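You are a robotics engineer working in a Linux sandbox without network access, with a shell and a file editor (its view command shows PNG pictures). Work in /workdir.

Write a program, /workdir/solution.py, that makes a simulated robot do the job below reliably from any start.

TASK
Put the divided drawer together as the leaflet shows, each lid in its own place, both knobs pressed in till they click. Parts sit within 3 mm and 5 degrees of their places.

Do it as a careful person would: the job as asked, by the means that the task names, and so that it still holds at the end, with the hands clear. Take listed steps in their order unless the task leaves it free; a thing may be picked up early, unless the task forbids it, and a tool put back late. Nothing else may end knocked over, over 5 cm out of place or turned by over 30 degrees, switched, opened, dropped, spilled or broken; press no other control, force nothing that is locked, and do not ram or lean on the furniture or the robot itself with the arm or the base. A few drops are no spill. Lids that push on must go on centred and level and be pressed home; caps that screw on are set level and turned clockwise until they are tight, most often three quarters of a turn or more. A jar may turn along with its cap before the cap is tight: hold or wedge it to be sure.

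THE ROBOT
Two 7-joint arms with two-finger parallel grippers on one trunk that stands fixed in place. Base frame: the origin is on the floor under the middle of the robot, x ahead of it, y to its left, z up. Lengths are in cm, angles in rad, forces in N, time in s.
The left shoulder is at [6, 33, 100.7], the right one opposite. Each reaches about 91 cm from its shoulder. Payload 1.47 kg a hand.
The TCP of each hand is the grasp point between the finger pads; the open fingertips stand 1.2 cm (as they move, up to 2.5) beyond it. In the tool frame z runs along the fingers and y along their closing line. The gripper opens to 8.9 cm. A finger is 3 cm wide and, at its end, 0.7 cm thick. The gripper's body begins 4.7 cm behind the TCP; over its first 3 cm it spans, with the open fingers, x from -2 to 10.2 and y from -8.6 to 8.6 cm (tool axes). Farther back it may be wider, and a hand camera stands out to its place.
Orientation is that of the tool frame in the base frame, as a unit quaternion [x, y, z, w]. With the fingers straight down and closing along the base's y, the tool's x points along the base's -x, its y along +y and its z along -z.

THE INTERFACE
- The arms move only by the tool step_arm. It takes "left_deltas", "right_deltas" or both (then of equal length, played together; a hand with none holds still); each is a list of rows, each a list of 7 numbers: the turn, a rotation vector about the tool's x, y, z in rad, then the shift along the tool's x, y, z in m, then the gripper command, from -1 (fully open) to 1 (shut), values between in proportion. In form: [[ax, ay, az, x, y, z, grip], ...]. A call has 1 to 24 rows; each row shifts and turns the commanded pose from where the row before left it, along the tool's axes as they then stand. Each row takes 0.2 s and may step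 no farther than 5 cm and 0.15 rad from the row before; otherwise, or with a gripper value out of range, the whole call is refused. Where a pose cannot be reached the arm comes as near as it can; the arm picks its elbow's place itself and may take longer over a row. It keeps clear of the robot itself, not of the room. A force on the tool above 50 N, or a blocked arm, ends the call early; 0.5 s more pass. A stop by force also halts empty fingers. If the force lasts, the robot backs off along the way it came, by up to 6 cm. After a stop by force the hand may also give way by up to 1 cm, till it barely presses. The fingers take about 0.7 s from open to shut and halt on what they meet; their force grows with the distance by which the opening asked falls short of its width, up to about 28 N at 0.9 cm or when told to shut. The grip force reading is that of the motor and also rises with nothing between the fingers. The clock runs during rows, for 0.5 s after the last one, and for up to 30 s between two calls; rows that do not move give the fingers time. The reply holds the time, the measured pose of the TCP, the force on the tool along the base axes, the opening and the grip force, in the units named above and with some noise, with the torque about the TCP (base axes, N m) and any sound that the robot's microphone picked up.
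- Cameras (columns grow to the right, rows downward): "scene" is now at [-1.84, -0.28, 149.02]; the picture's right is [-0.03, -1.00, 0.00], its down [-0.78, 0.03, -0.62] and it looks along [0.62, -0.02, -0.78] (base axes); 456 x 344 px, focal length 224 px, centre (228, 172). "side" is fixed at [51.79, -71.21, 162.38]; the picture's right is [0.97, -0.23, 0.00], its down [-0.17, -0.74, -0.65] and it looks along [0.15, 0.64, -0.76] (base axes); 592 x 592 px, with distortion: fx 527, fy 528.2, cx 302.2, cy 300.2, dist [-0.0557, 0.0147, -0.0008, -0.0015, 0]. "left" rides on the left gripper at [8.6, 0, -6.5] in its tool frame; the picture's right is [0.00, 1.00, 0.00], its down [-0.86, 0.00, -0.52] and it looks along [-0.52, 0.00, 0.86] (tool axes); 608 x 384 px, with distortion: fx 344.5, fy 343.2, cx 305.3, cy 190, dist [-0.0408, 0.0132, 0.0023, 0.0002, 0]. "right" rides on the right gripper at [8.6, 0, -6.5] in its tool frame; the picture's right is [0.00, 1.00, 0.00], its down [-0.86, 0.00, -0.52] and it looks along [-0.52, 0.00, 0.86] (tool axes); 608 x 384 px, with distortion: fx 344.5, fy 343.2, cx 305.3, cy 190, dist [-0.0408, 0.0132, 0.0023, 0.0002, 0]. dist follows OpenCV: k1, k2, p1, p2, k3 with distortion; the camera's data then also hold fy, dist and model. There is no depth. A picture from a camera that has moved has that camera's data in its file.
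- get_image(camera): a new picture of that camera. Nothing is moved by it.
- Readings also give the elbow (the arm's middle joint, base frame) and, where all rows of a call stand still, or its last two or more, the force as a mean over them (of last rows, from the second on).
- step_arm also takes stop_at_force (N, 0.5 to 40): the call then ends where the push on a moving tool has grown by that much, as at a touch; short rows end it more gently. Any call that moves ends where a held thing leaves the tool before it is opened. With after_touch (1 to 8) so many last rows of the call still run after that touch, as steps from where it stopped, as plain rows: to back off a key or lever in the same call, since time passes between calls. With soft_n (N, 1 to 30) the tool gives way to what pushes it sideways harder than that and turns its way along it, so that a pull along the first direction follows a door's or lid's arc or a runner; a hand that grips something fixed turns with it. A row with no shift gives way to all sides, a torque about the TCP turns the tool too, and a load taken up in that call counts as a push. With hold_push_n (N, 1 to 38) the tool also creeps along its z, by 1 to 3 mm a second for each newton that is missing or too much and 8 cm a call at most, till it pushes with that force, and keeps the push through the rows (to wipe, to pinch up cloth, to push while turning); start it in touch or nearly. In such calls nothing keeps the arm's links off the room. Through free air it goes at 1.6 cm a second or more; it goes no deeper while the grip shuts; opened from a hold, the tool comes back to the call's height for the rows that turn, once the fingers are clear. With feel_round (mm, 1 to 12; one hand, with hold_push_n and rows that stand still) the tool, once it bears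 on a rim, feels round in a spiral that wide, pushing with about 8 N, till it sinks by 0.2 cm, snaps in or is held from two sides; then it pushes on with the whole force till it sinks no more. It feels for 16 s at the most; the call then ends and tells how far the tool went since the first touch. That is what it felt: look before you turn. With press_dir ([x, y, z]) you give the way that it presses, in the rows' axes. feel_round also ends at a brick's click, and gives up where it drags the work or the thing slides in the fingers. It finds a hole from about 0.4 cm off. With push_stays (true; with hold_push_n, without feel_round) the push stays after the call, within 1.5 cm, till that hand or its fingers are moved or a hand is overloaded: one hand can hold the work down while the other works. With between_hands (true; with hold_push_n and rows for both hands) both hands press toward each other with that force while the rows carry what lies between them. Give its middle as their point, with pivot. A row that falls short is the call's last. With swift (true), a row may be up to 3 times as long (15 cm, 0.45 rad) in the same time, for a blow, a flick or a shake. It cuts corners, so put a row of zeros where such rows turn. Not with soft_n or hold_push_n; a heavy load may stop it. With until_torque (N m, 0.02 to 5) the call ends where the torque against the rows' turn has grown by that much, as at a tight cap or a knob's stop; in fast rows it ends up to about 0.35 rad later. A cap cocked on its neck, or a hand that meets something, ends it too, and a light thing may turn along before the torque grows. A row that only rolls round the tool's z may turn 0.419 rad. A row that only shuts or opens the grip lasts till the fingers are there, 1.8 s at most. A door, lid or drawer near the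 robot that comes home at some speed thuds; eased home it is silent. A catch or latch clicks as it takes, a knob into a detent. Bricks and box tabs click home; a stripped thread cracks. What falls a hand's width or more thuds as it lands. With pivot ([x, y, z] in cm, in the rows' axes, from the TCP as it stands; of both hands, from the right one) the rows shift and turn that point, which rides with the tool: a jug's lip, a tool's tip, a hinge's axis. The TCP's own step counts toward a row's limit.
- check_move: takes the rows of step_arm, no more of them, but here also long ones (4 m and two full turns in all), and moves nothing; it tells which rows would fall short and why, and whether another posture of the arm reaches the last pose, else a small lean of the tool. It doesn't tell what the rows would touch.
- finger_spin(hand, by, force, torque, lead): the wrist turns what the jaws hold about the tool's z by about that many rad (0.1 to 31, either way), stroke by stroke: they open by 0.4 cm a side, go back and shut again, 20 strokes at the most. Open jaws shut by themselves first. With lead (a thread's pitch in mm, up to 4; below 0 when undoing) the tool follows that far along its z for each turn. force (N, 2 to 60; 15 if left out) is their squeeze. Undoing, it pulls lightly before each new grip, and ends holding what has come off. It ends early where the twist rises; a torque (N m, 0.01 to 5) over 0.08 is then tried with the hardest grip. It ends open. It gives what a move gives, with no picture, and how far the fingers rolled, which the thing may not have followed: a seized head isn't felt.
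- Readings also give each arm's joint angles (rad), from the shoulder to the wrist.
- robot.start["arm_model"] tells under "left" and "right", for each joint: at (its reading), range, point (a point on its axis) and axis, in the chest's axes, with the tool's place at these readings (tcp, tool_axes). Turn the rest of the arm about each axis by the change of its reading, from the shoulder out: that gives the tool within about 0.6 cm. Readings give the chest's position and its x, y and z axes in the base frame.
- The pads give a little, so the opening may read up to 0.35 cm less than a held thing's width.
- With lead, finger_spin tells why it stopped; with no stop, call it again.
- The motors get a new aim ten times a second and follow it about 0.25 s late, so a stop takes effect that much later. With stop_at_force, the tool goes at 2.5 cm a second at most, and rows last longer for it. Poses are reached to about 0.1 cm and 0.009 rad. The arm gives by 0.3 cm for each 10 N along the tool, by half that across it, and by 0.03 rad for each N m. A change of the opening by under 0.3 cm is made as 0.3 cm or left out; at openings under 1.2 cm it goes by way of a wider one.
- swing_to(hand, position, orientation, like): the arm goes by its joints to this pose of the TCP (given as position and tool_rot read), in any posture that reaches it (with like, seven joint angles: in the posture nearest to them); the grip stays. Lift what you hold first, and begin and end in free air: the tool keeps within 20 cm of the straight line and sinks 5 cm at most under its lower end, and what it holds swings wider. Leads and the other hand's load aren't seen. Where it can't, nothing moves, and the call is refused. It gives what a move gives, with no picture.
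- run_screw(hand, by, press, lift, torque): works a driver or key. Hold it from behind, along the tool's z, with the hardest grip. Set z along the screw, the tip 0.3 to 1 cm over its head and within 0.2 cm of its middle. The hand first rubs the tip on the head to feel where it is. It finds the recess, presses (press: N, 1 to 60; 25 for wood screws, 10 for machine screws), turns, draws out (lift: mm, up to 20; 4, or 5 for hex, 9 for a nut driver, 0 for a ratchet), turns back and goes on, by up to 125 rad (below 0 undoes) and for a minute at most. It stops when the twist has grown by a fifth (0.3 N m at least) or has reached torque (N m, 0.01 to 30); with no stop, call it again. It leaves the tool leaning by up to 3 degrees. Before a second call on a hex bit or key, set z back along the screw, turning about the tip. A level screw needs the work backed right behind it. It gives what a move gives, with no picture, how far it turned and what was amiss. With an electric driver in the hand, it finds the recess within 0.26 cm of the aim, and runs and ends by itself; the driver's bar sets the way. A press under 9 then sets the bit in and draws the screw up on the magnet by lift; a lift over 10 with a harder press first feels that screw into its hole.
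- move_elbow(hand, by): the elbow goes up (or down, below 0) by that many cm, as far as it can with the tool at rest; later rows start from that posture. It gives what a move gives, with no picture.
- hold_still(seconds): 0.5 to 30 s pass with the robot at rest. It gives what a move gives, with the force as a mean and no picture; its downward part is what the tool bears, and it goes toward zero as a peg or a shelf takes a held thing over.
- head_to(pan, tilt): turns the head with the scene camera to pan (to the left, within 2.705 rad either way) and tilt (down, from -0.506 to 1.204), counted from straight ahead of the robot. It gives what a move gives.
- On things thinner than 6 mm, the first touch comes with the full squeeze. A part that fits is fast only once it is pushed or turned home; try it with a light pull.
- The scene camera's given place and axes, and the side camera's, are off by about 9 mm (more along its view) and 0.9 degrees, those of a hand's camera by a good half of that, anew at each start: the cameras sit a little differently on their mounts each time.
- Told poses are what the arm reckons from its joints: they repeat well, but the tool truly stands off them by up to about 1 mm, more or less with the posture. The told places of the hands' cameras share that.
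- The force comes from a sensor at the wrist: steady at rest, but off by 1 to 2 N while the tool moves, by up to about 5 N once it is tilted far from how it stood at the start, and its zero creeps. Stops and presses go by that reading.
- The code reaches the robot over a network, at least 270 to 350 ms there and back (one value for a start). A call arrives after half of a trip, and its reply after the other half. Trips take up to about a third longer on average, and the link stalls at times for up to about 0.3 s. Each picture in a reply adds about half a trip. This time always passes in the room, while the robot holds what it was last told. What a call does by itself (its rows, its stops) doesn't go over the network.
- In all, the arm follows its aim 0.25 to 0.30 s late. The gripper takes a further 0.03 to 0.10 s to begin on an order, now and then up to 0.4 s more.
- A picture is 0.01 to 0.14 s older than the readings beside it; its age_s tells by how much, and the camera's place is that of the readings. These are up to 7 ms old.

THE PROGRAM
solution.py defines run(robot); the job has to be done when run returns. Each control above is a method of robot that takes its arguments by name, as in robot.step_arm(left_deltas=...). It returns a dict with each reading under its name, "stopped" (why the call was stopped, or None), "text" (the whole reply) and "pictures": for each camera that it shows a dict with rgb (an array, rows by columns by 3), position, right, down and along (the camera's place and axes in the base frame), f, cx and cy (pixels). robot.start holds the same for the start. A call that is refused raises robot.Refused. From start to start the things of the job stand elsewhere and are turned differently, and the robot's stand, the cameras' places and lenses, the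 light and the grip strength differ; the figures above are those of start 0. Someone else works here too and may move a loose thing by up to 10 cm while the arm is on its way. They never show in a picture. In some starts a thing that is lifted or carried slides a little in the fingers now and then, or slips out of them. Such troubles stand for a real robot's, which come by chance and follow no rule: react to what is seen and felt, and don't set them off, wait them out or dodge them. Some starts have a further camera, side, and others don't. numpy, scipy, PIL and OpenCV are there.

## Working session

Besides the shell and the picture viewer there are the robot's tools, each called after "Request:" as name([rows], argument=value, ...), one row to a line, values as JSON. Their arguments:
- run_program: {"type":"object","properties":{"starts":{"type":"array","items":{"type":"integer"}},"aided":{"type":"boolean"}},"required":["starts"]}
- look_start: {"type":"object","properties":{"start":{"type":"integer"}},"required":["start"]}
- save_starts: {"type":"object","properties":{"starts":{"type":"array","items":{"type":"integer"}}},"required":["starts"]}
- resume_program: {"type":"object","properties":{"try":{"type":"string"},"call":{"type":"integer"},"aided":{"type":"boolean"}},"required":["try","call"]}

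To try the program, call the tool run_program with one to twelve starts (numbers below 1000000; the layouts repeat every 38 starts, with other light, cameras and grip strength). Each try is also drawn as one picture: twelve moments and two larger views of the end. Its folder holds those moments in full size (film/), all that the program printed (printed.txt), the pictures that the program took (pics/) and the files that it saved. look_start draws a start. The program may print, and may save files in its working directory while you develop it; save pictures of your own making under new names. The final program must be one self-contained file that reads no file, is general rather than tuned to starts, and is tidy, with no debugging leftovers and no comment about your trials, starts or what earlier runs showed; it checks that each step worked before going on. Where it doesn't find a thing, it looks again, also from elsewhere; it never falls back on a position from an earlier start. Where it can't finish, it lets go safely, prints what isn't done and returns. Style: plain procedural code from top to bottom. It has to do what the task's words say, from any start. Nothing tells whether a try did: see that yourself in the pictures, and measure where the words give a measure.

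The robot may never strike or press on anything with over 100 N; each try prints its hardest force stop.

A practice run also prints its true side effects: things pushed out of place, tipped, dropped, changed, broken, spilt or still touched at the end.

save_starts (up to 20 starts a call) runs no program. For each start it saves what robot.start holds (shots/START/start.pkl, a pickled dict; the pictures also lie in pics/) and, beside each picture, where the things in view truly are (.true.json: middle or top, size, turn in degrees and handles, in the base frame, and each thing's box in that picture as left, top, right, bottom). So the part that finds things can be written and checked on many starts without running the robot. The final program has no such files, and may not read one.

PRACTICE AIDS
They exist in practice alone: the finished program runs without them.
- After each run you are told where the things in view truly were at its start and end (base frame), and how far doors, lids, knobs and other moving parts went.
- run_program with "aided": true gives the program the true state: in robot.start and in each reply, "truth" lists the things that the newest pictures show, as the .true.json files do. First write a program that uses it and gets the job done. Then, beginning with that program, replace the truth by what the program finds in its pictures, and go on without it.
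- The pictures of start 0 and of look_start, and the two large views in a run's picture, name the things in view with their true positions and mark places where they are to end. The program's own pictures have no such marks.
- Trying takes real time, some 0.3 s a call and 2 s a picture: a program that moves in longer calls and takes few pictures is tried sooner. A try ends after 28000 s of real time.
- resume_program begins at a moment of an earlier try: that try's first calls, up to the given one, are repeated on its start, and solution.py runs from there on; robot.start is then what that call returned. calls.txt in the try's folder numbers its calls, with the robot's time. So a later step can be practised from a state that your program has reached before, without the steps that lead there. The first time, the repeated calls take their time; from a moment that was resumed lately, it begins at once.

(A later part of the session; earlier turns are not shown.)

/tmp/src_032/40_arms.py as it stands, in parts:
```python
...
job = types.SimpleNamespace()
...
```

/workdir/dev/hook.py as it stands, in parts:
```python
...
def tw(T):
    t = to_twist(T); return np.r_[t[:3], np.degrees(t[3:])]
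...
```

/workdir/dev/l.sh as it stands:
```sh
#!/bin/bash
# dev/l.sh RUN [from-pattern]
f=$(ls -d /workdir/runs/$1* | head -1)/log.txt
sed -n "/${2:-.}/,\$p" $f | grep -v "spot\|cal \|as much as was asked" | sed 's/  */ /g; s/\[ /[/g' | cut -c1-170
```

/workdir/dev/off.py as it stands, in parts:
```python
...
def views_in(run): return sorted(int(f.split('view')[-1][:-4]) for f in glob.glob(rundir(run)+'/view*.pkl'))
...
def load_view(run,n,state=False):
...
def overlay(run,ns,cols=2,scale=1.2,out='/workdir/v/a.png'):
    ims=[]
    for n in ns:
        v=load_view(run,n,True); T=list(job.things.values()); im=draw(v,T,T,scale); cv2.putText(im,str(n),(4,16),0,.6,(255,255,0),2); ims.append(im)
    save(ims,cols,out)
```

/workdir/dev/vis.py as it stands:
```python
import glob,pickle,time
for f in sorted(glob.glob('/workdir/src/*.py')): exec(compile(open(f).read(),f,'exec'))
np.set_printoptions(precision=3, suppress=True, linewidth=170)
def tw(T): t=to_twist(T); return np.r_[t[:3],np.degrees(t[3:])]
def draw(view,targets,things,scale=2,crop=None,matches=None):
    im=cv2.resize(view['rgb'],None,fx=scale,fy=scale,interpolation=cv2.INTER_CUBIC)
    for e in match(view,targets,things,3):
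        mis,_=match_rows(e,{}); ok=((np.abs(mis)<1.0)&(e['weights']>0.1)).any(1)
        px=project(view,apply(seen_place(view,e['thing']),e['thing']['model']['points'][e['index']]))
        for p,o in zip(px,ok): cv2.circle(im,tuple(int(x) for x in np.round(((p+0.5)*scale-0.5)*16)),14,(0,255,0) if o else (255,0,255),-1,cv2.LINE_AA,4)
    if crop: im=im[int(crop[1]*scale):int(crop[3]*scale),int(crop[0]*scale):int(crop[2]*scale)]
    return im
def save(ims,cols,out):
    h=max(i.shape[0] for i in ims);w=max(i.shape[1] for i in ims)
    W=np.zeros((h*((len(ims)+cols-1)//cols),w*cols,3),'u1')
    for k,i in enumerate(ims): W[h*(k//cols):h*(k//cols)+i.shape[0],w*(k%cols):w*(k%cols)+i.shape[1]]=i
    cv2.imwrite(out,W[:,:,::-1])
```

```bash
cd /workdir; dev/l.sh 032_start412 "PUT front" | sed -n 1,100p | cut -c1-150; echo; dev/l.sh 032_start405 "CHECKPOINT s12" | head -24
```

```text
[172] PUT front left 0.509 [0. 0. 6.2 180. 0. 0. ] [-8.95 0. 0. 0. 0. -90. ]
[177] take front left [-0.057 0.016 -0.035 -0.166 0.1 -0.07 ] 0.972 0.944 176
[182] gripped 1.79 28.6 [-0.36 -0.03 0.66]
[183] first 0.724 [0.025 -0.001 0.036 0.001 0.127 -0.122]
[186] in hand 0.84 0.87 -0.035
[188] in hand 0.87 0.89 0.006
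[188] sight 0.839 [-0.178 0.008 0.014 0.05 0.1 -0.229] held [0.016 -0.011 0.019 0.001 -0.011 -0.001] 0.794
[190] in hand 0.9 0.93 -0.039
[191] over [0.025 -0. 6.586 -0.079 -0.364 0.068]
[195] step [0.003 0.059 6.035 -0.001 0.204 0.23 ] [-0.35 -0.21 2.46 32. -5. 0. ]
[196] in hand 0.9 0.9 -0.007
[196] bears -13.108
[197] step [-0.005 0.043 6.005 -0.245 0.283 0.069] [-0.1 0.32 1.75 28. -4. -1. ]
[197] bears -16.103
[198] step [-0.047 0.061 5.995 -0.163 0.203 0.312] [0.11 0.71 1.45 22. -1. 0. ]
[198] bears -15.305
[200] step [-0.055 0.049 5.855 -0.083 0.284 0.068] [-0.34 -0.19 2.24 33. -5. 1. ]
[200] bears -14.884
[201] step [-0.068 0.039 5.835 -0.081 0.122 0.231] [-0.07 0.55 1.68 31. -2. 3. ]
[201] bears -18.621
[202] step [-0.049 0.011 5.816 -0.162 0.041 0.069] [0.13 0.98 1.75 25. 3. 4. ]
[202] bears -14.408
[217] step [0.128 0.04 0.038 0.005 -0.769 0.068] [0.02 0.48 2.2 -24. -1. -1. ]
[222] inspect front [0.43 -0.66 -0.06] [0.03 -0.12 -0.06] 0.856 271 0.726 [64.054 5.214 -1.053]
[224] inspect front [0.5 -1.35 -0.02] [0.03 -0.14 -0.1 ] 0.756 659 0.809 [64.052 5.195 -1.078]
[226] inspect front [0.56 -0.88 0.8 ] [0.05 -0.19 -0.2 ] 0.636 1010 0.784 [64.071 5.091 -1.236]
[226] SETBACK the front does not sit in its place
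[232] find drawer 0.609 [0.139 0.063 -0.052 -0.279 0.029 -0.63 ] 0.799
[232] PUT front right 0.426 [-0. -0. 6.2 0. 180. 0. ] [-8.95 0. 0. 0. 0. -90. ]
[237] take front right [0.066 -0.273 -0.182 -0.703 -0.569 1.021] 0.902 0.81 215
[242] gripped 1.79 28.3 [0.51 -0.18 0.19]
[243] first 0.73 [-0.026 -0.022 -0.066 -0.001 -0.178 0.314]
[246] in hand 0.54 0.71 0.031
[248] in hand 0.77 0.77 0.018
[248] sight 0.83 [0.108 0.058 0.093 0.466 0.17 0.057] held [-0.051 -0.031 -0.049 0.015 -0.031 0.006] 0.688
[250] in hand 0.69 0.69 -0.011
[251] over [0.044 -0.007 6.593 -0.147 -0.042 0.214]
[269] step [-0.031 -0. 0.214 0.014 0.282 0.214] [-0.78 -1. 2.49 37. -5. -3. ]
[274] inspect front [0.28 -0.71 -0.23] [0.01 -0.12 -0.04] 0.841 276 0.784 [64.148 5.105 -0.852]
[276] inspect front [0.4 -1.37 -0.01] [-0.01 -0.15 -0.07] 0.797 650 0.829 [64.103 4.982 -0.767]
[278] inspect front [0.41 -1. 0.18] [-0.02 -0.23 -0.04] 0.533 997 0.759 [64.123 5.013 -0.873]
[278] SETBACK the front does not sit in its place
[284] find drawer 0.636 [0.07 0.089 0.009 -0.171 0.073 -0.118] 0.808
[291] fallen? 0.612 0.733 756 -0.463 [54.603 5.716 74.043 -2.793 2.51 -90.293]
[291] fallen? 0.615 0.729 789 -0.373 [53.397 4.374 74.212 -10.46 10.554 -89.811]
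[291] fallen? 0.634 0.901 883 -0.018 [55.001 5.047 74.006 -0.186 -0.096 -90.311]
[291] fallen? 0.572 0.775 867 -0.429 [55.029 4.337 74.024 0.015 -0.255 -90.263]
[291] fallen? 0.574 0.581 1019 2.306 [50.826 4.6 78.073 -11.923 12.674 -89.531]
[291] fallen? 0.566 0.57 997 2.295 [50.742 5.974 77.902 -11.51 13.843 -89.59 ]
[291] fallen? 0.633 0.895 880 -0.015 [55.018 5.049 74.001 -0.072 -0.176 -90.279]
[291] fallen? 0.634 0.9 881 -0.016 [55.009 5.048 74.005 -0.132 -0.138 -90.294]
[291] fallen? 0.633 0.9 882 -0.017 [55.001 5.048 74.008 -0.189 -0.093 -90.308]
[291] fallen? 0.633 0.9 878 -0.015 [55.032 5.049 74. 0.022 -0.261 -90.276]
[291] FOUND front [55.001 5.047 74.006 -0.186 -0.096 -90.311] from [55.146 5.108 74.079 0.518 -0.146 -90.374]
[291] PUT front right 0.432 [-0. -0. 6.2 0. 180. 0. ] [-8.95 0. 0. 0. 0. -90. ]
[296] take front right [0.063 -0.045 -0.052 0.488 -0.088 0.245] 0.939 0.786 197
[301] gripped 1.79 27.8 [-0.7 -0.46 -0.12]
[302] first 0.641 [-0.008 -0.008 -0.033 0.002 -0.133 0.007]
[305] in hand 0.74 0.74 -0.003
[307] in hand 0.78 0.78 0.001
[307] sight 0.826 [0.4 -0.117 -0.078 0.277 0.308 -1.247] held [-0.034 -0.008 -0.017 -0.009 0.003 -0.013] 0.821
[309] in hand 0.77 0.77 -0.004
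[310] over [-0.004 0.003 6.575 -0.167 0.065 -0.118]
[315] step [-0.033 0.043 6.045 -0.169 0.227 -0.118] [-0.83 -0.6 4.36 11. -1. 1. ]
[316] in hand 0.79 0.79 -0.006
[316] bears -2.483
[317] step [-0.03 0.003 5.876 -0.17 0.389 -0.118] [-0.08 0.07 1.52 25. -2. 5. ]
[317] bears -16.408
[327] step [0.079 0.024 0.925 -0.079 -0.339 -0.604] [-0.07 0.19 2.4 -2. -2. 4. ]
[328] step [0.05 0.025 0.925 -0.161 -0.259 -0.604] [-0.69 -2.13 5.12 -14. 1. 1. ]
[329] in hand 0.76 0.76 -0.034
[329] bears 2.814
[330] step [-0.036 -0.019 0.915 -0.001 -0.095 -0.604] [-0.31 -0.31 5.65 -6. -2. -7. ]
[330] bears 1.06
[331] step [-0.085 -0.029 0.915 -0.083 -0.015 -0.604] [0.2 1.51 5.23 -6. -3. -8. ]
[332] bears 1.212
[337] step [0.034 -0.177 0.085 -0.079 -0.339 -0.604] [0.41 0.29 1.2 -15. 5. 2. ]
[338] step [0.065 -0.196 0.025 -0.08 -0.339 -0.442] [0.65 1.13 2.99 -36. 6. 6. ]
[343] inspect front [0.15 -0.72 -0.26] [0.03 -0.18 0. ] 0.839 292 0.78 [64.441 5.078 -1.915]
[345] inspect front [0.26 -1.37 -0.01] [0.02 -0.21 -0.05] 0.816 702 0.836 [64.407 5.125 -1.813]
[347] inspect front [0.24 -0.45 -0.04] [-0.02 -0.36 -0.05] 0.413 1005 0.721 [64.518 5.063 -2.266]
[347] SETBACK the front does not sit in its place
[353] find drawer 0.549 [-0.014 0.066 0.108 -0.146 -0.067 0.25 ] 0.813
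[359] fallen? 0.664 0.836 884 -0.067 [55.316 5.183 73.999 0.522 -0.613 -91.658]
[359] fallen? 0.634 0.745 881 -0.456 [55.291 4.534 74.004 0.703 -0.318 -91.616]
[359] fallen? 0.638 0.706 900 -0.453 [55.334 5.895 74.025 0.574 -0.539 -91.665]
[359] fallen? 0.613 0.567 1036 2.134 [51.022 3.088 78.496 -11.468 12.042 -89.588]
[359] fallen? 0.589 0.503 1035 2.167 [50.97 7.668 78.645 -12.42 12.497 -89.504]
[359] fallen? 0.59 0.532 1012 2.166 [50.869 6.585 78.359 -11.935 13.489 -89.552]
[359] fallen? 0.664 0.837 884 -0.066 [55.316 5.183 74. 0.514 -0.618 -91.659]
[359] fallen? 0.664 0.836 884 -0.066 [55.316 5.184 74.001 0.517 -0.616 -91.66 ]
[359] fallen? 0.664 0.838 884 -0.066 [55.316 5.183 74.003 0.512 -0.62 -91.66 ]
[359] fallen? 0.664 0.837 884 -0.066 [55.316 5.184 74. 0.518 -0.614 -91.66 ]
[359] FOUND front [55.316 5.183 74.003 0.512 -0.62 -91.66 ] from [55.244 5.206 74.05 -0.207 0.038 -91.631]
[359] PUT front right 0.421 [-0. -0. 6.2 0. 180. 0. ] [-8.95 0. 0. 0. 0. -90. ]
[364] take front right [0.102 -0.133 -0.031 -0.45 -0.1 -0.019] 0.846 0.78 305
[369] gripped 1.79 27.8 [-0.09 -0.03 0.33]
[370] first 0.625 [-0.047 -0.034 0.031 0.005 -0.055 0.156]
[373] in hand 0.69 0.69 -0.005
[375] in hand 0.7 0.7 0.009

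[622] CHECKPOINT s12 cpu 71.308 robot time 1284.8
[632] find drawer 0.674 [-0.062 -0.044 -0.024 -0.027 0.004 -0.106] 0.802
[640] find drawer 0.739 [0.215 0.022 0.04 -0.067 0.065 -0.078] 0.856
[648] find drawer 0.779 [0.214 -0.016 0.079 -0.058 0.087 -0.173] 0.85
[656] find drawer 0.739 [-0.174 0.051 0.033 -0.048 0.11 0.029] 0.837
[656] SETBACK the drawer does not slide back
[662] find drawer 0.743 [-0.017 0.039 -0.019 -0.062 0.095 0.022] 0.83
[662] PUT left knob right 1.307 [-0.244 0. 1.367 179.753 -0. 9.42 ] [-11.65 -5.2 3.85 0. 0. 0. ]
[668] take left knob right [-0.048 0.187 0.012 -0.055 -0.062 -0.466] 0.685 0.614 54
[673] gripped 2.6 27.9 [-2.01 -0.69 -0.04]
[674] first 0.316 [-0.125 0.007 0.002 0.001 1.677 0.154]
[677] in hand 0.55 0.55 -0.023
[677] sight 0.886 [0.083 0.055 0.065 -0.025 -0.206 0.051] held [-0.038 0.01 0.037 0. -1.093 -0.116] 0.663
[680] in hand 0.32 0.32 -0.002
[682] knob -1.3 [0. 0.07] [-1.319 0.033 0.039] [-0.253 -0.478 0.27 ]
[683] knob -1.1 [-0.014 0.078] [-1.169 0.012 0.139] [-0.631 -0.114 0.113]
[684] knob -0.9 [-0.018 0.081] [-0.86 -0.061 0.017] [-0.662 0.636 0.274]
[685] knob -0.7 [0.001 0.09 ] [-0.689 -0.033 0.106] [-1.081 0.222 -0.754]
[686] knob -0.5 [0.008 0.067] [-0.489 0.015 0.095] [-0.507 -0.635 -0.249]
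[688] wiggle 3.685
[689] pushed [-4.553 -1.278 2.03 ]
[694] inspect left knob [-0.1 0.02 0.01] [-0.1 0.06 0.01] 0.895 19 0.89 [64.181 5.576 0.658]
[699] squeeze 5.1 5.12 0.6 [-1.92 -0.48 0.67] [None, None]
[701] squeeze 4.6 4.68 1.1 [-2.98 -0.29 0.8 ] [None, None, None, None]
```

```bash
cd /workdir; sed -n '/CHECKPOINT s12/,/PUT left knob/p' runs/032_start405/log.txt | cut -c1-200; grep -n "" runs/032_start405/calls.txt | sed -n 622,660p | cut -c1-200; sed -n 1,60p dev/off.py
```

```text
[622] CHECKPOINT s12 cpu 71.308 robot time 1284.8
[628] STOP step_arm stopped in row 7 (left hand): the force on the tool changed by as much as was asked; the commanded pose now lies on the row's line, as far along as th
[632] find drawer 0.674 [-0.062 -0.044 -0.024 -0.027  0.004 -0.106] 0.802
[636] STOP step_arm stopped in row 16 (left hand): the force on the tool changed by as much as was asked; the commanded pose now lies on the row's line, as far along as t
[640] find drawer 0.739 [ 0.215  0.022  0.04  -0.067  0.065 -0.078] 0.856
[644] STOP step_arm stopped in row 7 (left hand): the force on the tool changed by as much as was asked; the commanded pose now lies on the row's line, as far along as th
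[648] find drawer 0.779 [ 0.214 -0.016  0.079 -0.058  0.087 -0.173] 0.85
[656] find drawer 0.739 [-0.174  0.051  0.033 -0.048  0.11   0.029] 0.837
[656] SETBACK the drawer does not slide back
[662] find drawer 0.743 [-0.017  0.039 -0.019 -0.062  0.095  0.022] 0.83
[662] PUT left knob right 1.307 [ -0.244   0.      1.367 179.753  -0.      9.42 ] [-11.65  -5.2    3.85   0.     0.     0.  ]
622:622 1285.1 s get_image
623:623 1287.4 s step_arm
624:624 1291.7 s step_arm
625:625 1293.0 s swing_to
626:626 1297.0 s step_arm
627:627 1300.8 s step_arm
628:628 1303.0 s step_arm
629:629 1306.0 s step_arm
630:630 1307.5 s step_arm
631:631 1310.6 s step_arm
632:632 1310.9 s get_image
633:633 1313.3 s step_arm
634:634 1315.8 s step_arm
635:635 1319.6 s step_arm
636:636 1323.6 s step_arm
637:637 1326.5 s step_arm
638:638 1328.1 s step_arm
639:639 1331.2 s step_arm
640:640 1331.6 s get_image
641:641 1333.9 s step_arm
642:642 1336.4 s step_arm
643:643 1340.1 s step_arm
644:644 1342.4 s step_arm
645:645 1345.3 s step_arm
646:646 1346.7 s step_arm
647:647 1349.8 s step_arm
648:648 1350.2 s get_image
649:649 1352.5 s step_arm
650:650 1355.1 s step_arm
651:651 1358.8 s step_arm
652:652 1363.5 s step_arm
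653:653 1366.4 s step_arm
654:654 1367.9 s step_arm
655:655 1371.0 s step_arm
656:656 1371.3 s get_image
657:657 1373.9 s step_arm
658:658 1378.2 s step_arm
659:659 1379.9 s swing_to
660:660 1381.0 s step_arm
import sys,glob,json,pickle,time
from PIL import Image
exec(open('/workdir/dev/vis.py').read())
exec(open('/workdir/dev/hook.py').read().replace("pickle.dump(dict(hand","(dict(hand"))
DEV['out']=sys.stdout
class R_: start={}; Refused=Exception
begin(R_())
def rundir(run): return glob.glob(f'/workdir/runs/{run}*')[0]
def views_in(run): return sorted(int(f.split('view')[-1][:-4]) for f in glob.glob(rundir(run)+'/view*.pkl'))
def set_hands(hands,op=None):
    r=dict(job.reading)
    for h,T in hands.items():
        r[h+'_position']=T[:3,3]; r[h+'_tool_rot']=Rotation.from_matrix(T[:3,:3]).as_quat(); r[h+'_gripper_width']=8.88
    if op: r[op[0]+'_gripper_width']=op[1]
    job.reading=r
def load_view(run,n,state=False):
    d=pickle.load(open(rundir(run)+f'/view{n:03d}.pkl','rb')); h=d['hand']
    f=[g[:-5] for g in sorted(glob.glob(rundir(run)+f'/pics/*_{h}.json')) if np.abs(np.array(json.load(open(g))['position'])-d['told'][:3,3]).max()<1e-3]
    f=f[min(len(f)-1,sum(1 for m in views_in(run) if m<n and len(f)>1 and np.abs(pickle.load(open(rundir(run)+f'/view{m:03d}.pkl','rb'))['told'][:3,3]-d['told'][:3,3]).max()<1e-3))]
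    pic=json.load(open(f+'.json')); pic['rgb']=np.array(Image.open(f+'.png').convert('RGB'))
    set_hands(d['hands'],(h,d['opening']))
    if state:
        job.things={}; job.mounts[h]['T']=d['mount']
        for name,(T,p) in d['things'].items():
            m=None
            if 'rack' in name:
                half,slots=RACKS[name.split()[0]]; m=rack_model([(y,thickness(model_for(k))) for k,y,_ in slots],half)
            add(name,T,p,m)
        for t in job.things.values():
            if t['parent'] and t['parent'] not in HANDS: t['parent']=job.things[t['parent']]
    v=make_view(pic,job.mounts[h],d['hands'],h,[body('fingers',gripper_at(d['opening'])['fingers'],np.eye(4),h)])
    v['hands']=d['hands']
    if state and 'error' in d: v['error']['T']=d['error']
    return v
def overlay(run,ns,cols=2,scale=1.2,out='/workdir/v/a.png'):
    ims=[]
    for n in ns:
        v=load_view(run,n,True); T=list(job.things.values()); im=draw(v,T,T,scale); cv2.putText(im,str(n),(4,16),0,.6,(255,255,0),2); ims.append(im)
    save(ims,cols,out)
```

```bash
cd /workdir; cat > /tmp/o.py <<'EOF'
exec(open('/workdir/dev/off.py').read())
overlay('032_start412',[188,222,224,226],2,1.3)
for n in (188,222,224,226,232):
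    load_view('032_start412',n,True)
    print(n,[ (k,tw(t['T']).round(2).tolist()) for k,t in job.things.items() if k in('left side','right side','back','front','bottom')])
EOF
python3 /tmp/o.py
```

```text
188 [('left side', [-0.59, 13.35, 0.0, 0.1, -0.0, -0.33]), ('back', [7.49, -0.08, 0.99, -0.05, -0.01, 89.93]), ('front', [0.11, 0.01, 6.16, -180.0, -0.0, 0.19]), ('right side', [-0.51, -13.33, 0.0, 0.05, -0.01, 0.33]), ('bottom', [63.85, 4.98, 74.01, -0.09, -0.08, -0.89])]
222 [('left side', [0.47, 13.35, 0.01, -0.27, -0.0, -0.1]), ('back', [8.02, 0.14, 0.98, -0.11, -0.12, 87.86]), ('front', [-8.86, -0.16, 0.31, 2.03, 0.98, -90.49]), ('right side', [-0.54, -13.38, -0.0, -0.29, 0.0, 1.55]), ('bottom', [64.07, 5.09, 74.02, -0.22, -0.13, -1.24])]
224 [('left side', [0.47, 13.35, 0.01, -0.27, -0.0, -0.1]), ('back', [8.02, 0.14, 0.98, -0.11, -0.12, 87.86]), ('front', [-8.86, -0.16, 0.31, 2.03, 0.98, -90.49]), ('right side', [-0.54, -13.38, -0.0, -0.29, 0.0, 1.55]), ('bottom', [64.07, 5.09, 74.02, -0.22, -0.13, -1.24])]
226 [('left side', [0.47, 13.35, 0.01, -0.27, -0.0, -0.1]), ('back', [8.02, 0.14, 0.98, -0.11, -0.12, 87.86]), ('front', [-8.86, -0.16, 0.31, 2.03, 0.98, -90.49]), ('right side', [-0.54, -13.38, -0.0, -0.29, 0.0, 1.55]), ('bottom', [64.07, 5.09, 74.02, -0.22, -0.13, -1.24])]
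232 [('left side', [0.17, 13.35, 0.01, -0.06, 0.0, 0.54]), ('back', [7.86, 0.15, 1.0, 0.05, 0.06, 88.54]), ('front', [-9.04, -0.36, 0.29, 2.02, 0.96, -89.64]), ('right side', [-0.52, -13.44, -0.0, -0.15, 0.0, 2.04]), ('bottom', [64.21, 5.15, 73.95, -0.28, 0.03, -1.87])]
```

View /workdir/v/a.png

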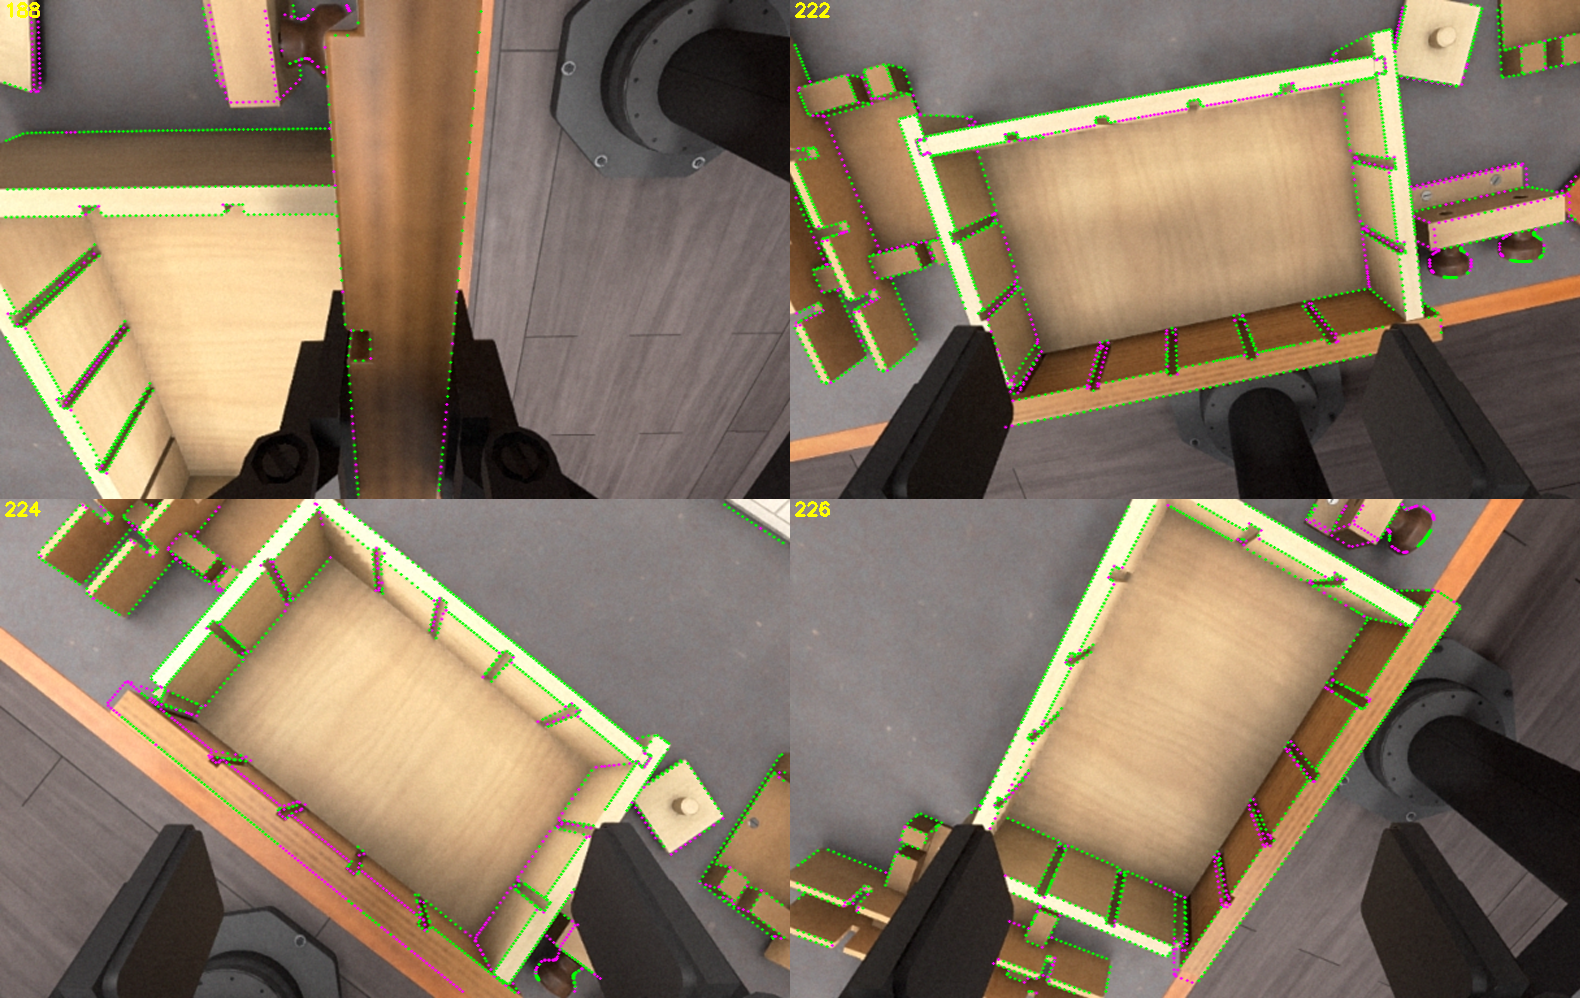

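```bash
cd /workdir; cat > /tmp/o.py <<'EOF'
exec(open('/workdir/dev/off.py').read())
print([n for n in views_in('032_start412') if 170<n<420])
overlay('032_start412',[186,190,196,246,248,250],2,1.3)
for n in (186,190,196,246,248,250,276,305,307,345,373,375):
    load_view('032_start412',n,True)
    print(n,[ (k[:5],tw(t['T']).round(2)[[0,1,5]].tolist()) for k,t in job.things.items() if k in('left side','right side','back','bottom')])
EOF
python3 /tmp/o.py; dev/l.sh 032_start412 "\[373\]" | head -22 | cut -c1-150
```

```text
[172, 177, 183, 186, 188, 190, 196, 222, 224, 226, 232, 237, 243, 246, 248, 250, 274, 276, 278, 284, 286, 288, 291, 296, 302, 305, 307, 309, 316, 329, 343, 345, 347, 353, 355, 357, 359, 364, 370, 373, 375, 377, 379, 386, 400, 418]
186 [('left ', [-0.59, 13.35, -0.33]), ('back', [7.49, -0.08, 89.93]), ('right', [-0.51, -13.33, 0.33]), ('botto', [63.85, 4.98, -0.89])]
190 [('left ', [-0.59, 13.35, -0.33]), ('back', [7.49, -0.08, 89.93]), ('right', [-0.51, -13.33, 0.33]), ('botto', [63.85, 4.98, -0.89])]
196 [('left ', [-0.59, 13.35, -0.33]), ('back', [7.49, -0.08, 89.93]), ('right', [-0.51, -13.33, 0.33]), ('botto', [63.85, 4.98, -0.89])]
246 [('left ', [-0.91, 13.31, -0.27]), ('back', [8.01, 0.02, 87.76]), ('right', [-0.59, -13.4, 1.5]), ('botto', [64.12, 5.12, -1.06])]
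248 [('left ', [-0.91, 13.31, -0.27]), ('back', [8.01, 0.02, 87.76]), ('right', [-0.59, -13.4, 1.5]), ('botto', [64.12, 5.12, -1.06])]
250 [('left ', [-0.91, 13.31, -0.27]), ('back', [8.01, 0.02, 87.76]), ('right', [-0.59, -13.4, 1.5]), ('botto', [64.12, 5.12, -1.06])]
276 [('left ', [0.5, 13.38, -0.51]), ('back', [8.1, 0.12, 87.95]), ('right', [-0.43, -13.34, 0.79]), ('botto', [64.12, 5.01, -0.87])]
305 [('left ', [-0.6, 13.27, -0.1]), ('back', [7.76, 0.09, 88.62]), ('right', [-0.67, -13.45, 1.07]), ('botto', [64.41, 5.2, -1.21])]
307 [('left ', [-0.6, 13.27, -0.1]), ('back', [7.76, 0.09, 88.62]), ('right', [-0.67, -13.45, 1.07]), ('botto', [64.41, 5.2, -1.21])]
345 [('left ', [0.38, 13.31, 0.8]), ('back', [7.97, 0.17, 87.87]), ('right', [-0.57, -13.34, 1.54]), ('botto', [64.52, 5.06, -2.27])]
373 [('left ', [-0.26, 13.28, 0.62]), ('back', [8.05, 0.11, 87.81]), ('right', [-0.55, -13.4, 1.35]), ('botto', [64.37, 5.14, -2.26])]
375 [('left ', [-0.26, 13.28, 0.62]), ('back', [8.05, 0.11, 87.81]), ('right', [-0.55, -13.4, 1.35]), ('botto', [64.37, 5.14, -2.26])]
[373] in hand 0.69 0.69 -0.005
[375] in hand 0.7 0.7 0.009
[375] sight 0.8 [-0. -0.241 -0.106 0.297 0.204 -0.234] held [-0.055 -0.041 0.016 0.004 0.014 0.013] 0.791
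[377] in hand 0.52 0.75 0.34
[377] SLID front [-0.005 0.014 -0.34 0. 0.053 -0.239]
[379] in hand 0.74 0.75 -0.002
[380] over [0.023 0.009 6.703 0.087 -0.104 -0.174]
[385] step [-0.075 0.044 5.934 0.158 0.303 -0.174] [-0.28 -0.18 1.93 21. 1. 1. ]
[386] in hand 0.76 0.76 -0.0
[386] bears -10.853
[388] step [-0.097 0.034 5.804 0. 0.137 -0.095] [-0.04 0.28 1.9 25. -5. -1. ]
[388] bears -13.327
[391] step [-0.115 0.053 5.514 0.075 0.382 0.15 ] [0.05 -0.35 2.44 28. -4. 0. ]
[391] bears -11.587
[399] step [-0. 0.026 0.943 0.174 -0.345 -0.012] [-0.11 0.59 2.2 -22. 1. -1. ]
[400] in hand 0.72 0.72 -0.001
[400] bears 9.999
[401] step [-0.067 -0.017 0.933 0.17 -0.183 -0.095] [0.05 0.99 2.5 -10. -1. 0. ]
[402] step [-0.038 0.004 0.923 0.17 -0.183 -0.095] [-0.46 0.17 4.63 -29. -2. -1. ]
[402] bears 6.204
[403] step [-0.106 -0.01 0.923 0.249 -0.1 -0.095] [0.31 1.46 5.12 -1. -2. 3. ]
[404] bears 0.221
```

View /workdir/v/a.png

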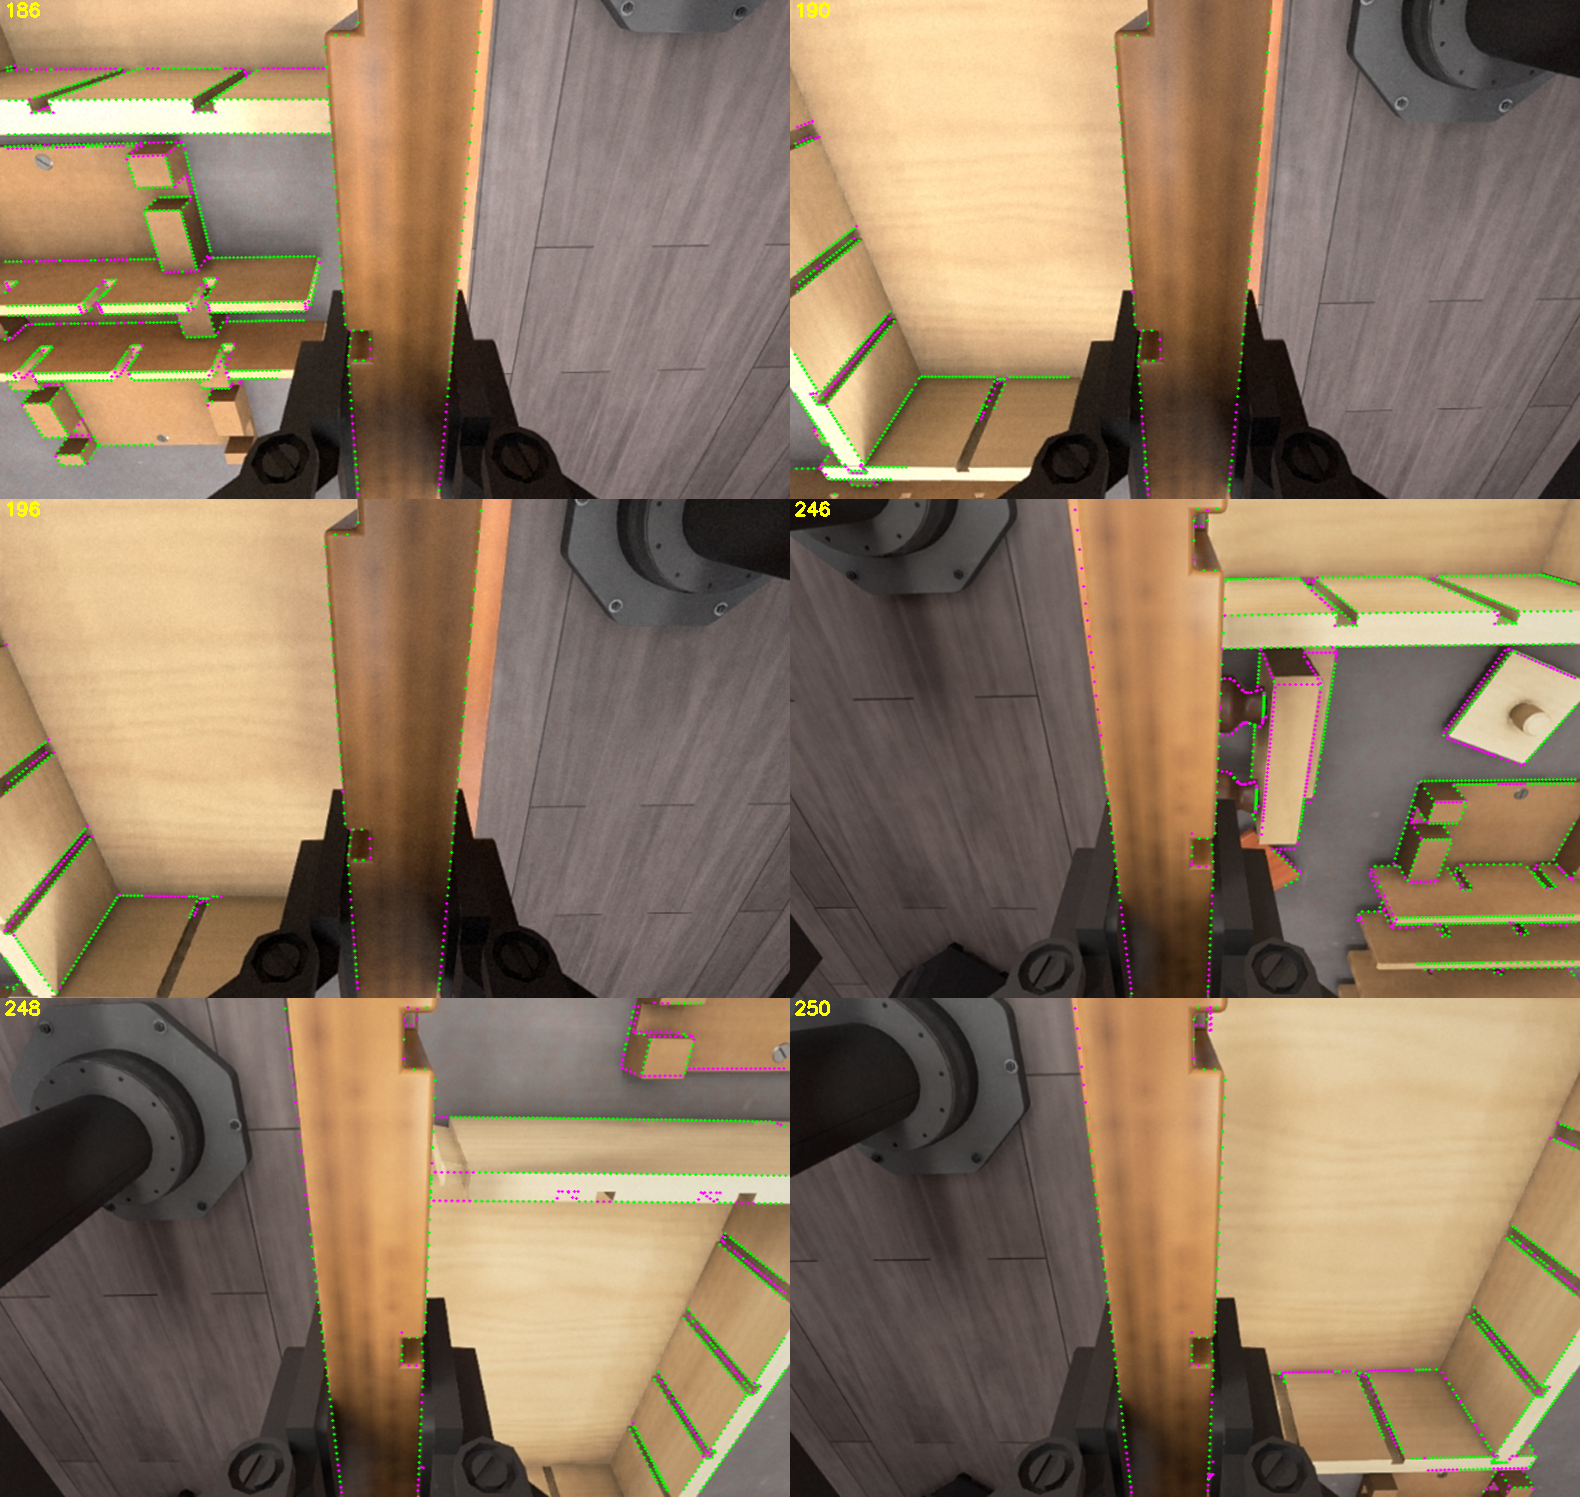

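```bash
cd /workdir; grep -l "CHECKPOINT s3" runs/0[123]*/log.txt | wc -l; grep -c "front does not" runs/0[123]*/log.txt | grep -v ":0"; grep -h SETBACK runs/029*/log.txt runs/032*/log.txt runs/028*/log.txt runs/027*/log.txt 2>/dev/null | sed 's/\[[0-9]*\] SETBACK //; s/ [0-9]//g; s/(.*//' | sort | uniq -c | sort -rn | head -30; sed -n '/^def fit/,/^def [a-eg-z]/p' src/30_vision.py | head -90
```

```text
65
runs/025_start147/log.txt:6
runs/027_start203/log.txt:6
runs/027_start204/log.txt:1
runs/028_start205/log.txt:1
runs/029_start333/log.txt:1
runs/032_start412/log.txt:3
     26 the right arm was stopped: the held thing left the tool
     23 the left arm was stopped: the held thing left the tool
     21 the back lies where it cannot be gripped
     19 the drawer was not found
     13 the walnut lid lies where it cannot be gripped
      8 the bottom, the knobs' holder or a lid was not found
      7 the front was not found
      7 the front does not go down its grooves
      7 the back was not found
      6 the left arm was stopped: stopped in row 
      5 the drawer is not where it was
      4 the left side does not come free
      4 the front does not sit in its place
      3 the walnut lid is not where it was
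      3 the right arm was stopped: stopped in row 
      3 the left side does not sit in its place
      3 the drawer does not slide back
      2 the right arm was stopped: stopped in row4 
      2 the right arm was stopped: stopped in row3 
      1 the walnut lid was not found
      1 the walnut lid does not go into its cell
      1 the short divider is not where it was
      1 the short divider does not go down its grooves
      1 the right arm was stopped: stopped in row5 
      1 the maple lid does not go into its cell
      1 the left side does not stand on the table
      1 the left arm was stopped: stopped in row1 
      1 the front does not come free
      1 the fingers met something at the short divider
      1 the back does not sit in its place
def fit(views, targets, things, free, reaches=(6, 3, 2)):
    """Moves the free bodies until the targets' edges lie on the pictures' edges.

    `free` lists (body, spread): how far it may be off along and about its own axes (cm, degrees).
    Each target is left with "seen", the number of its edge points in sight, "support", the share of them
    that were found, and "detail", that share with short edges counting as much as long ones.
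    """
    columns = {id(mover): k for k, (mover, _) in enumerate(free)}
    priors = [mover.get("rest", mover["T"]).copy() for mover, _ in free]
    stiffness = np.concatenate([np.maximum(np.r_[s[:3], np.radians(s[3:])], 1e-5) ** -2.0 for _, s in free])
    for reach in reaches:
        matches = [entry for view in views for entry in match(view, targets, things, reach + 1)]
        for width in np.geomspace(0.6 * reach, max(0.25 * reach, 0.6), 4):
            normal = np.diag(stiffness)
            gradient = -stiffness * np.concatenate([to_twist(inverse(prior) @ mover["T"])
                                                    for prior, (mover, _) in zip(priors, free)])
            for entry in matches:
                misses, rows = match_rows(entry, columns)
                likely = entry["weights"] * np.exp(-0.5 * (misses / width) ** 2)
                weights = likely / (likely.sum(1, keepdims=True) + 0.15) * entry["trust"][:, None] / 0.5 ** 2
                normal += rows.T @ (rows * weights.sum(1)[:, None])
                gradient += rows.T @ (weights * misses).sum(1)
            for (mover, _), twist in zip(free, np.linalg.solve(normal, gradient).reshape(-1, 6)):
                mover["T"] = mover["T"] @ from_twist(twist)
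    for thing in targets:
        own = [entry for entry in matches if entry["thing"] is thing]
        thing["seen"], thing["support"], thing["detail"] = 0, 0.0, 0.0
        if own:
            hits = np.concatenate([((np.abs(match_rows(entry, {})[0]) < 1.2) & (entry["weights"] > 0.1)).any(1) for entry in own])
            edges = np.concatenate([thing["model"]["edges"][entry["index"]] for entry in own])
            thing["seen"], thing["support"] = len(hits), hits.mean()
            thing["detail"] = np.average(hits, weights=1 / np.bincount(edges)[edges])
    spreads = np.sqrt(np.diag(np.linalg.inv(normal))).reshape(-1, 6)
    for (mover, _), spread in zip(free, spreads):
        mover["spread"] = np.r_[spread[:3], np.degrees(spread[3:])]
    return matches


# ---------------------------------------------------------------- searching pictures

def grid(xs, ys, z, step):
```

```bash
cd /workdir; for r in 025_start147 027_start203 027_start204 028_start205 029_start333; do echo == $r; grep -B2 "front does not" runs/$r/log.txt | sed 's/  */ /g; s/\[ /[/g' | cut -c1-130 | head -8; done; echo; for d in runs/029* runs/032*; do echo -n "$(basename $d) "; sed -n '/PUT front/,/CHECKPOINT s3/p' $d/log.txt | grep bears | awk '{printf "%.0f ", $3}'; sed -n '/PUT front/,/CHECKPOINT s3/p' $d/log.txt | grep "  step" | sed 's/\[ */[/g' | awk '{printf "%.1f ", $5}'; echo; done
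```

```text
== 025_start147
[271] bears 31.941
[272] step [-0.005 0.065 6.303 -0.008 -0.184 0.139] [1.56 0.59 -1.43 -33. -13. 13. ]
[272] SETBACK the front does not go down its grooves
--
[323] inspect front [0.02 -0.26 1.01] [-0. -0.28 0.97] 0.876 695 0.855 [58.809 20.624 -1.205]
[325] inspect front [0.01 -0.26 1. ] [0.01 -0.26 0.96] 0.876 1135 0.859 [58.823 20.645 -1.21 ]
[325] SETBACK the front does not sit in its place
--
== 027_start203
[589] bears 11.983
[591] step [-0.024 -0.02 6.043 0.157 -0.317 -0.437] [-0.58 0.69 2.74 -37. -3. -2. ]
[591] SETBACK the front does not go down its grooves
--
[663] inspect front [-0.45 -0.56 -0.43] [-1.03 -0.93 0.67] 0.422 829 0.7 [58.85 10.308 2.122]
[665] inspect front [-0.4 -0.11 1.32] [-0.96 0.42 1.83] 0.237 1400 0.626 [58.966 10.211 2.528]
[665] SETBACK the front does not sit in its place
--
== 027_start204
[180] first 0.765 [-0.021 -0.018 0.001 -0.001 0.144 -0.072]
[181] DROPPED front [61.917 46.885 76.893 -0.229 0.175 0.115]
[182] SETBACK the front does not come free
== 028_start205
[454] bears -6.774
[455] step [0.113 0.03 1.6 0.247 -0.065 -0.166] [-0.49 0.12 2.76 28. -3. -5. ]
[455] SETBACK the front does not go down its grooves
== 029_start333
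[222] bears 11.652
[224] step [0.064 -0.059 5.515 -0.152 -0.707 -0.002] [-0.83 0.34 2.46 -33. -7. -6. ]
[224] SETBACK the front does not go down its grooves

029_start305 -18 -6 1.6 0.9 -0.0 
029_start306 0 -1 2 1.0 0.9 0.9 -0.0 
029_start308 -3 6.2 6.2 0.1 
029_start310 0.0 0.0 
029_start325 -14 14 7 1 6.6 6.3 1.1 1.0 1.0 0.0 
029_start327 
029_start328 -14 5.9 -0.0 
029_start330 0.1 
029_start331 -0.0 
029_start332 -0.0 
029_start333 -6 -2 -1 20 12 12 -19 -12 -15 -16 -18 -9 10 12 6.1 6.1 6.1 5.9 5.8 5.7 5.5 6.0 6.0 6.0 5.8 5.8 4.9 1.6 0.8 0.7 0.5 0.3 0.2 
029_start335 0.0 
032_start320 -15 -14 -18 -1 1 -1 6.0 6.0 5.6 1.0 1.0 1.0 0.6 0.2 
032_start400 -6 1.1 0.1 
032_start401 -0.0 
032_start402 0.7 0.2 -0.0 -0.0 
032_start403 -0.0 -0.0 
032_start404 0.0 
032_start405 -8 1.0 0.1 
032_start406 -0.0 
032_start407 -18 -19 -18 -16 6.1 6.1 5.7 1.0 1.0 0.1 
032_start412 -13 -16 -15 -15 -19 -14 -2 -16 3 1 1 -11 -13 -12 10 6 0 1 6.0 6.0 6.0 5.9 5.8 5.8 0.0 0.2 6.0 5.9 0.9 0.9 0.9 0.9 0.1 0.0 5.9 5.8 5.5 0.9 0.9 0.9 0.9 0.9 -0.1 
032_start415 -0 6.0 -0.1 
032_start417 0.0 
```

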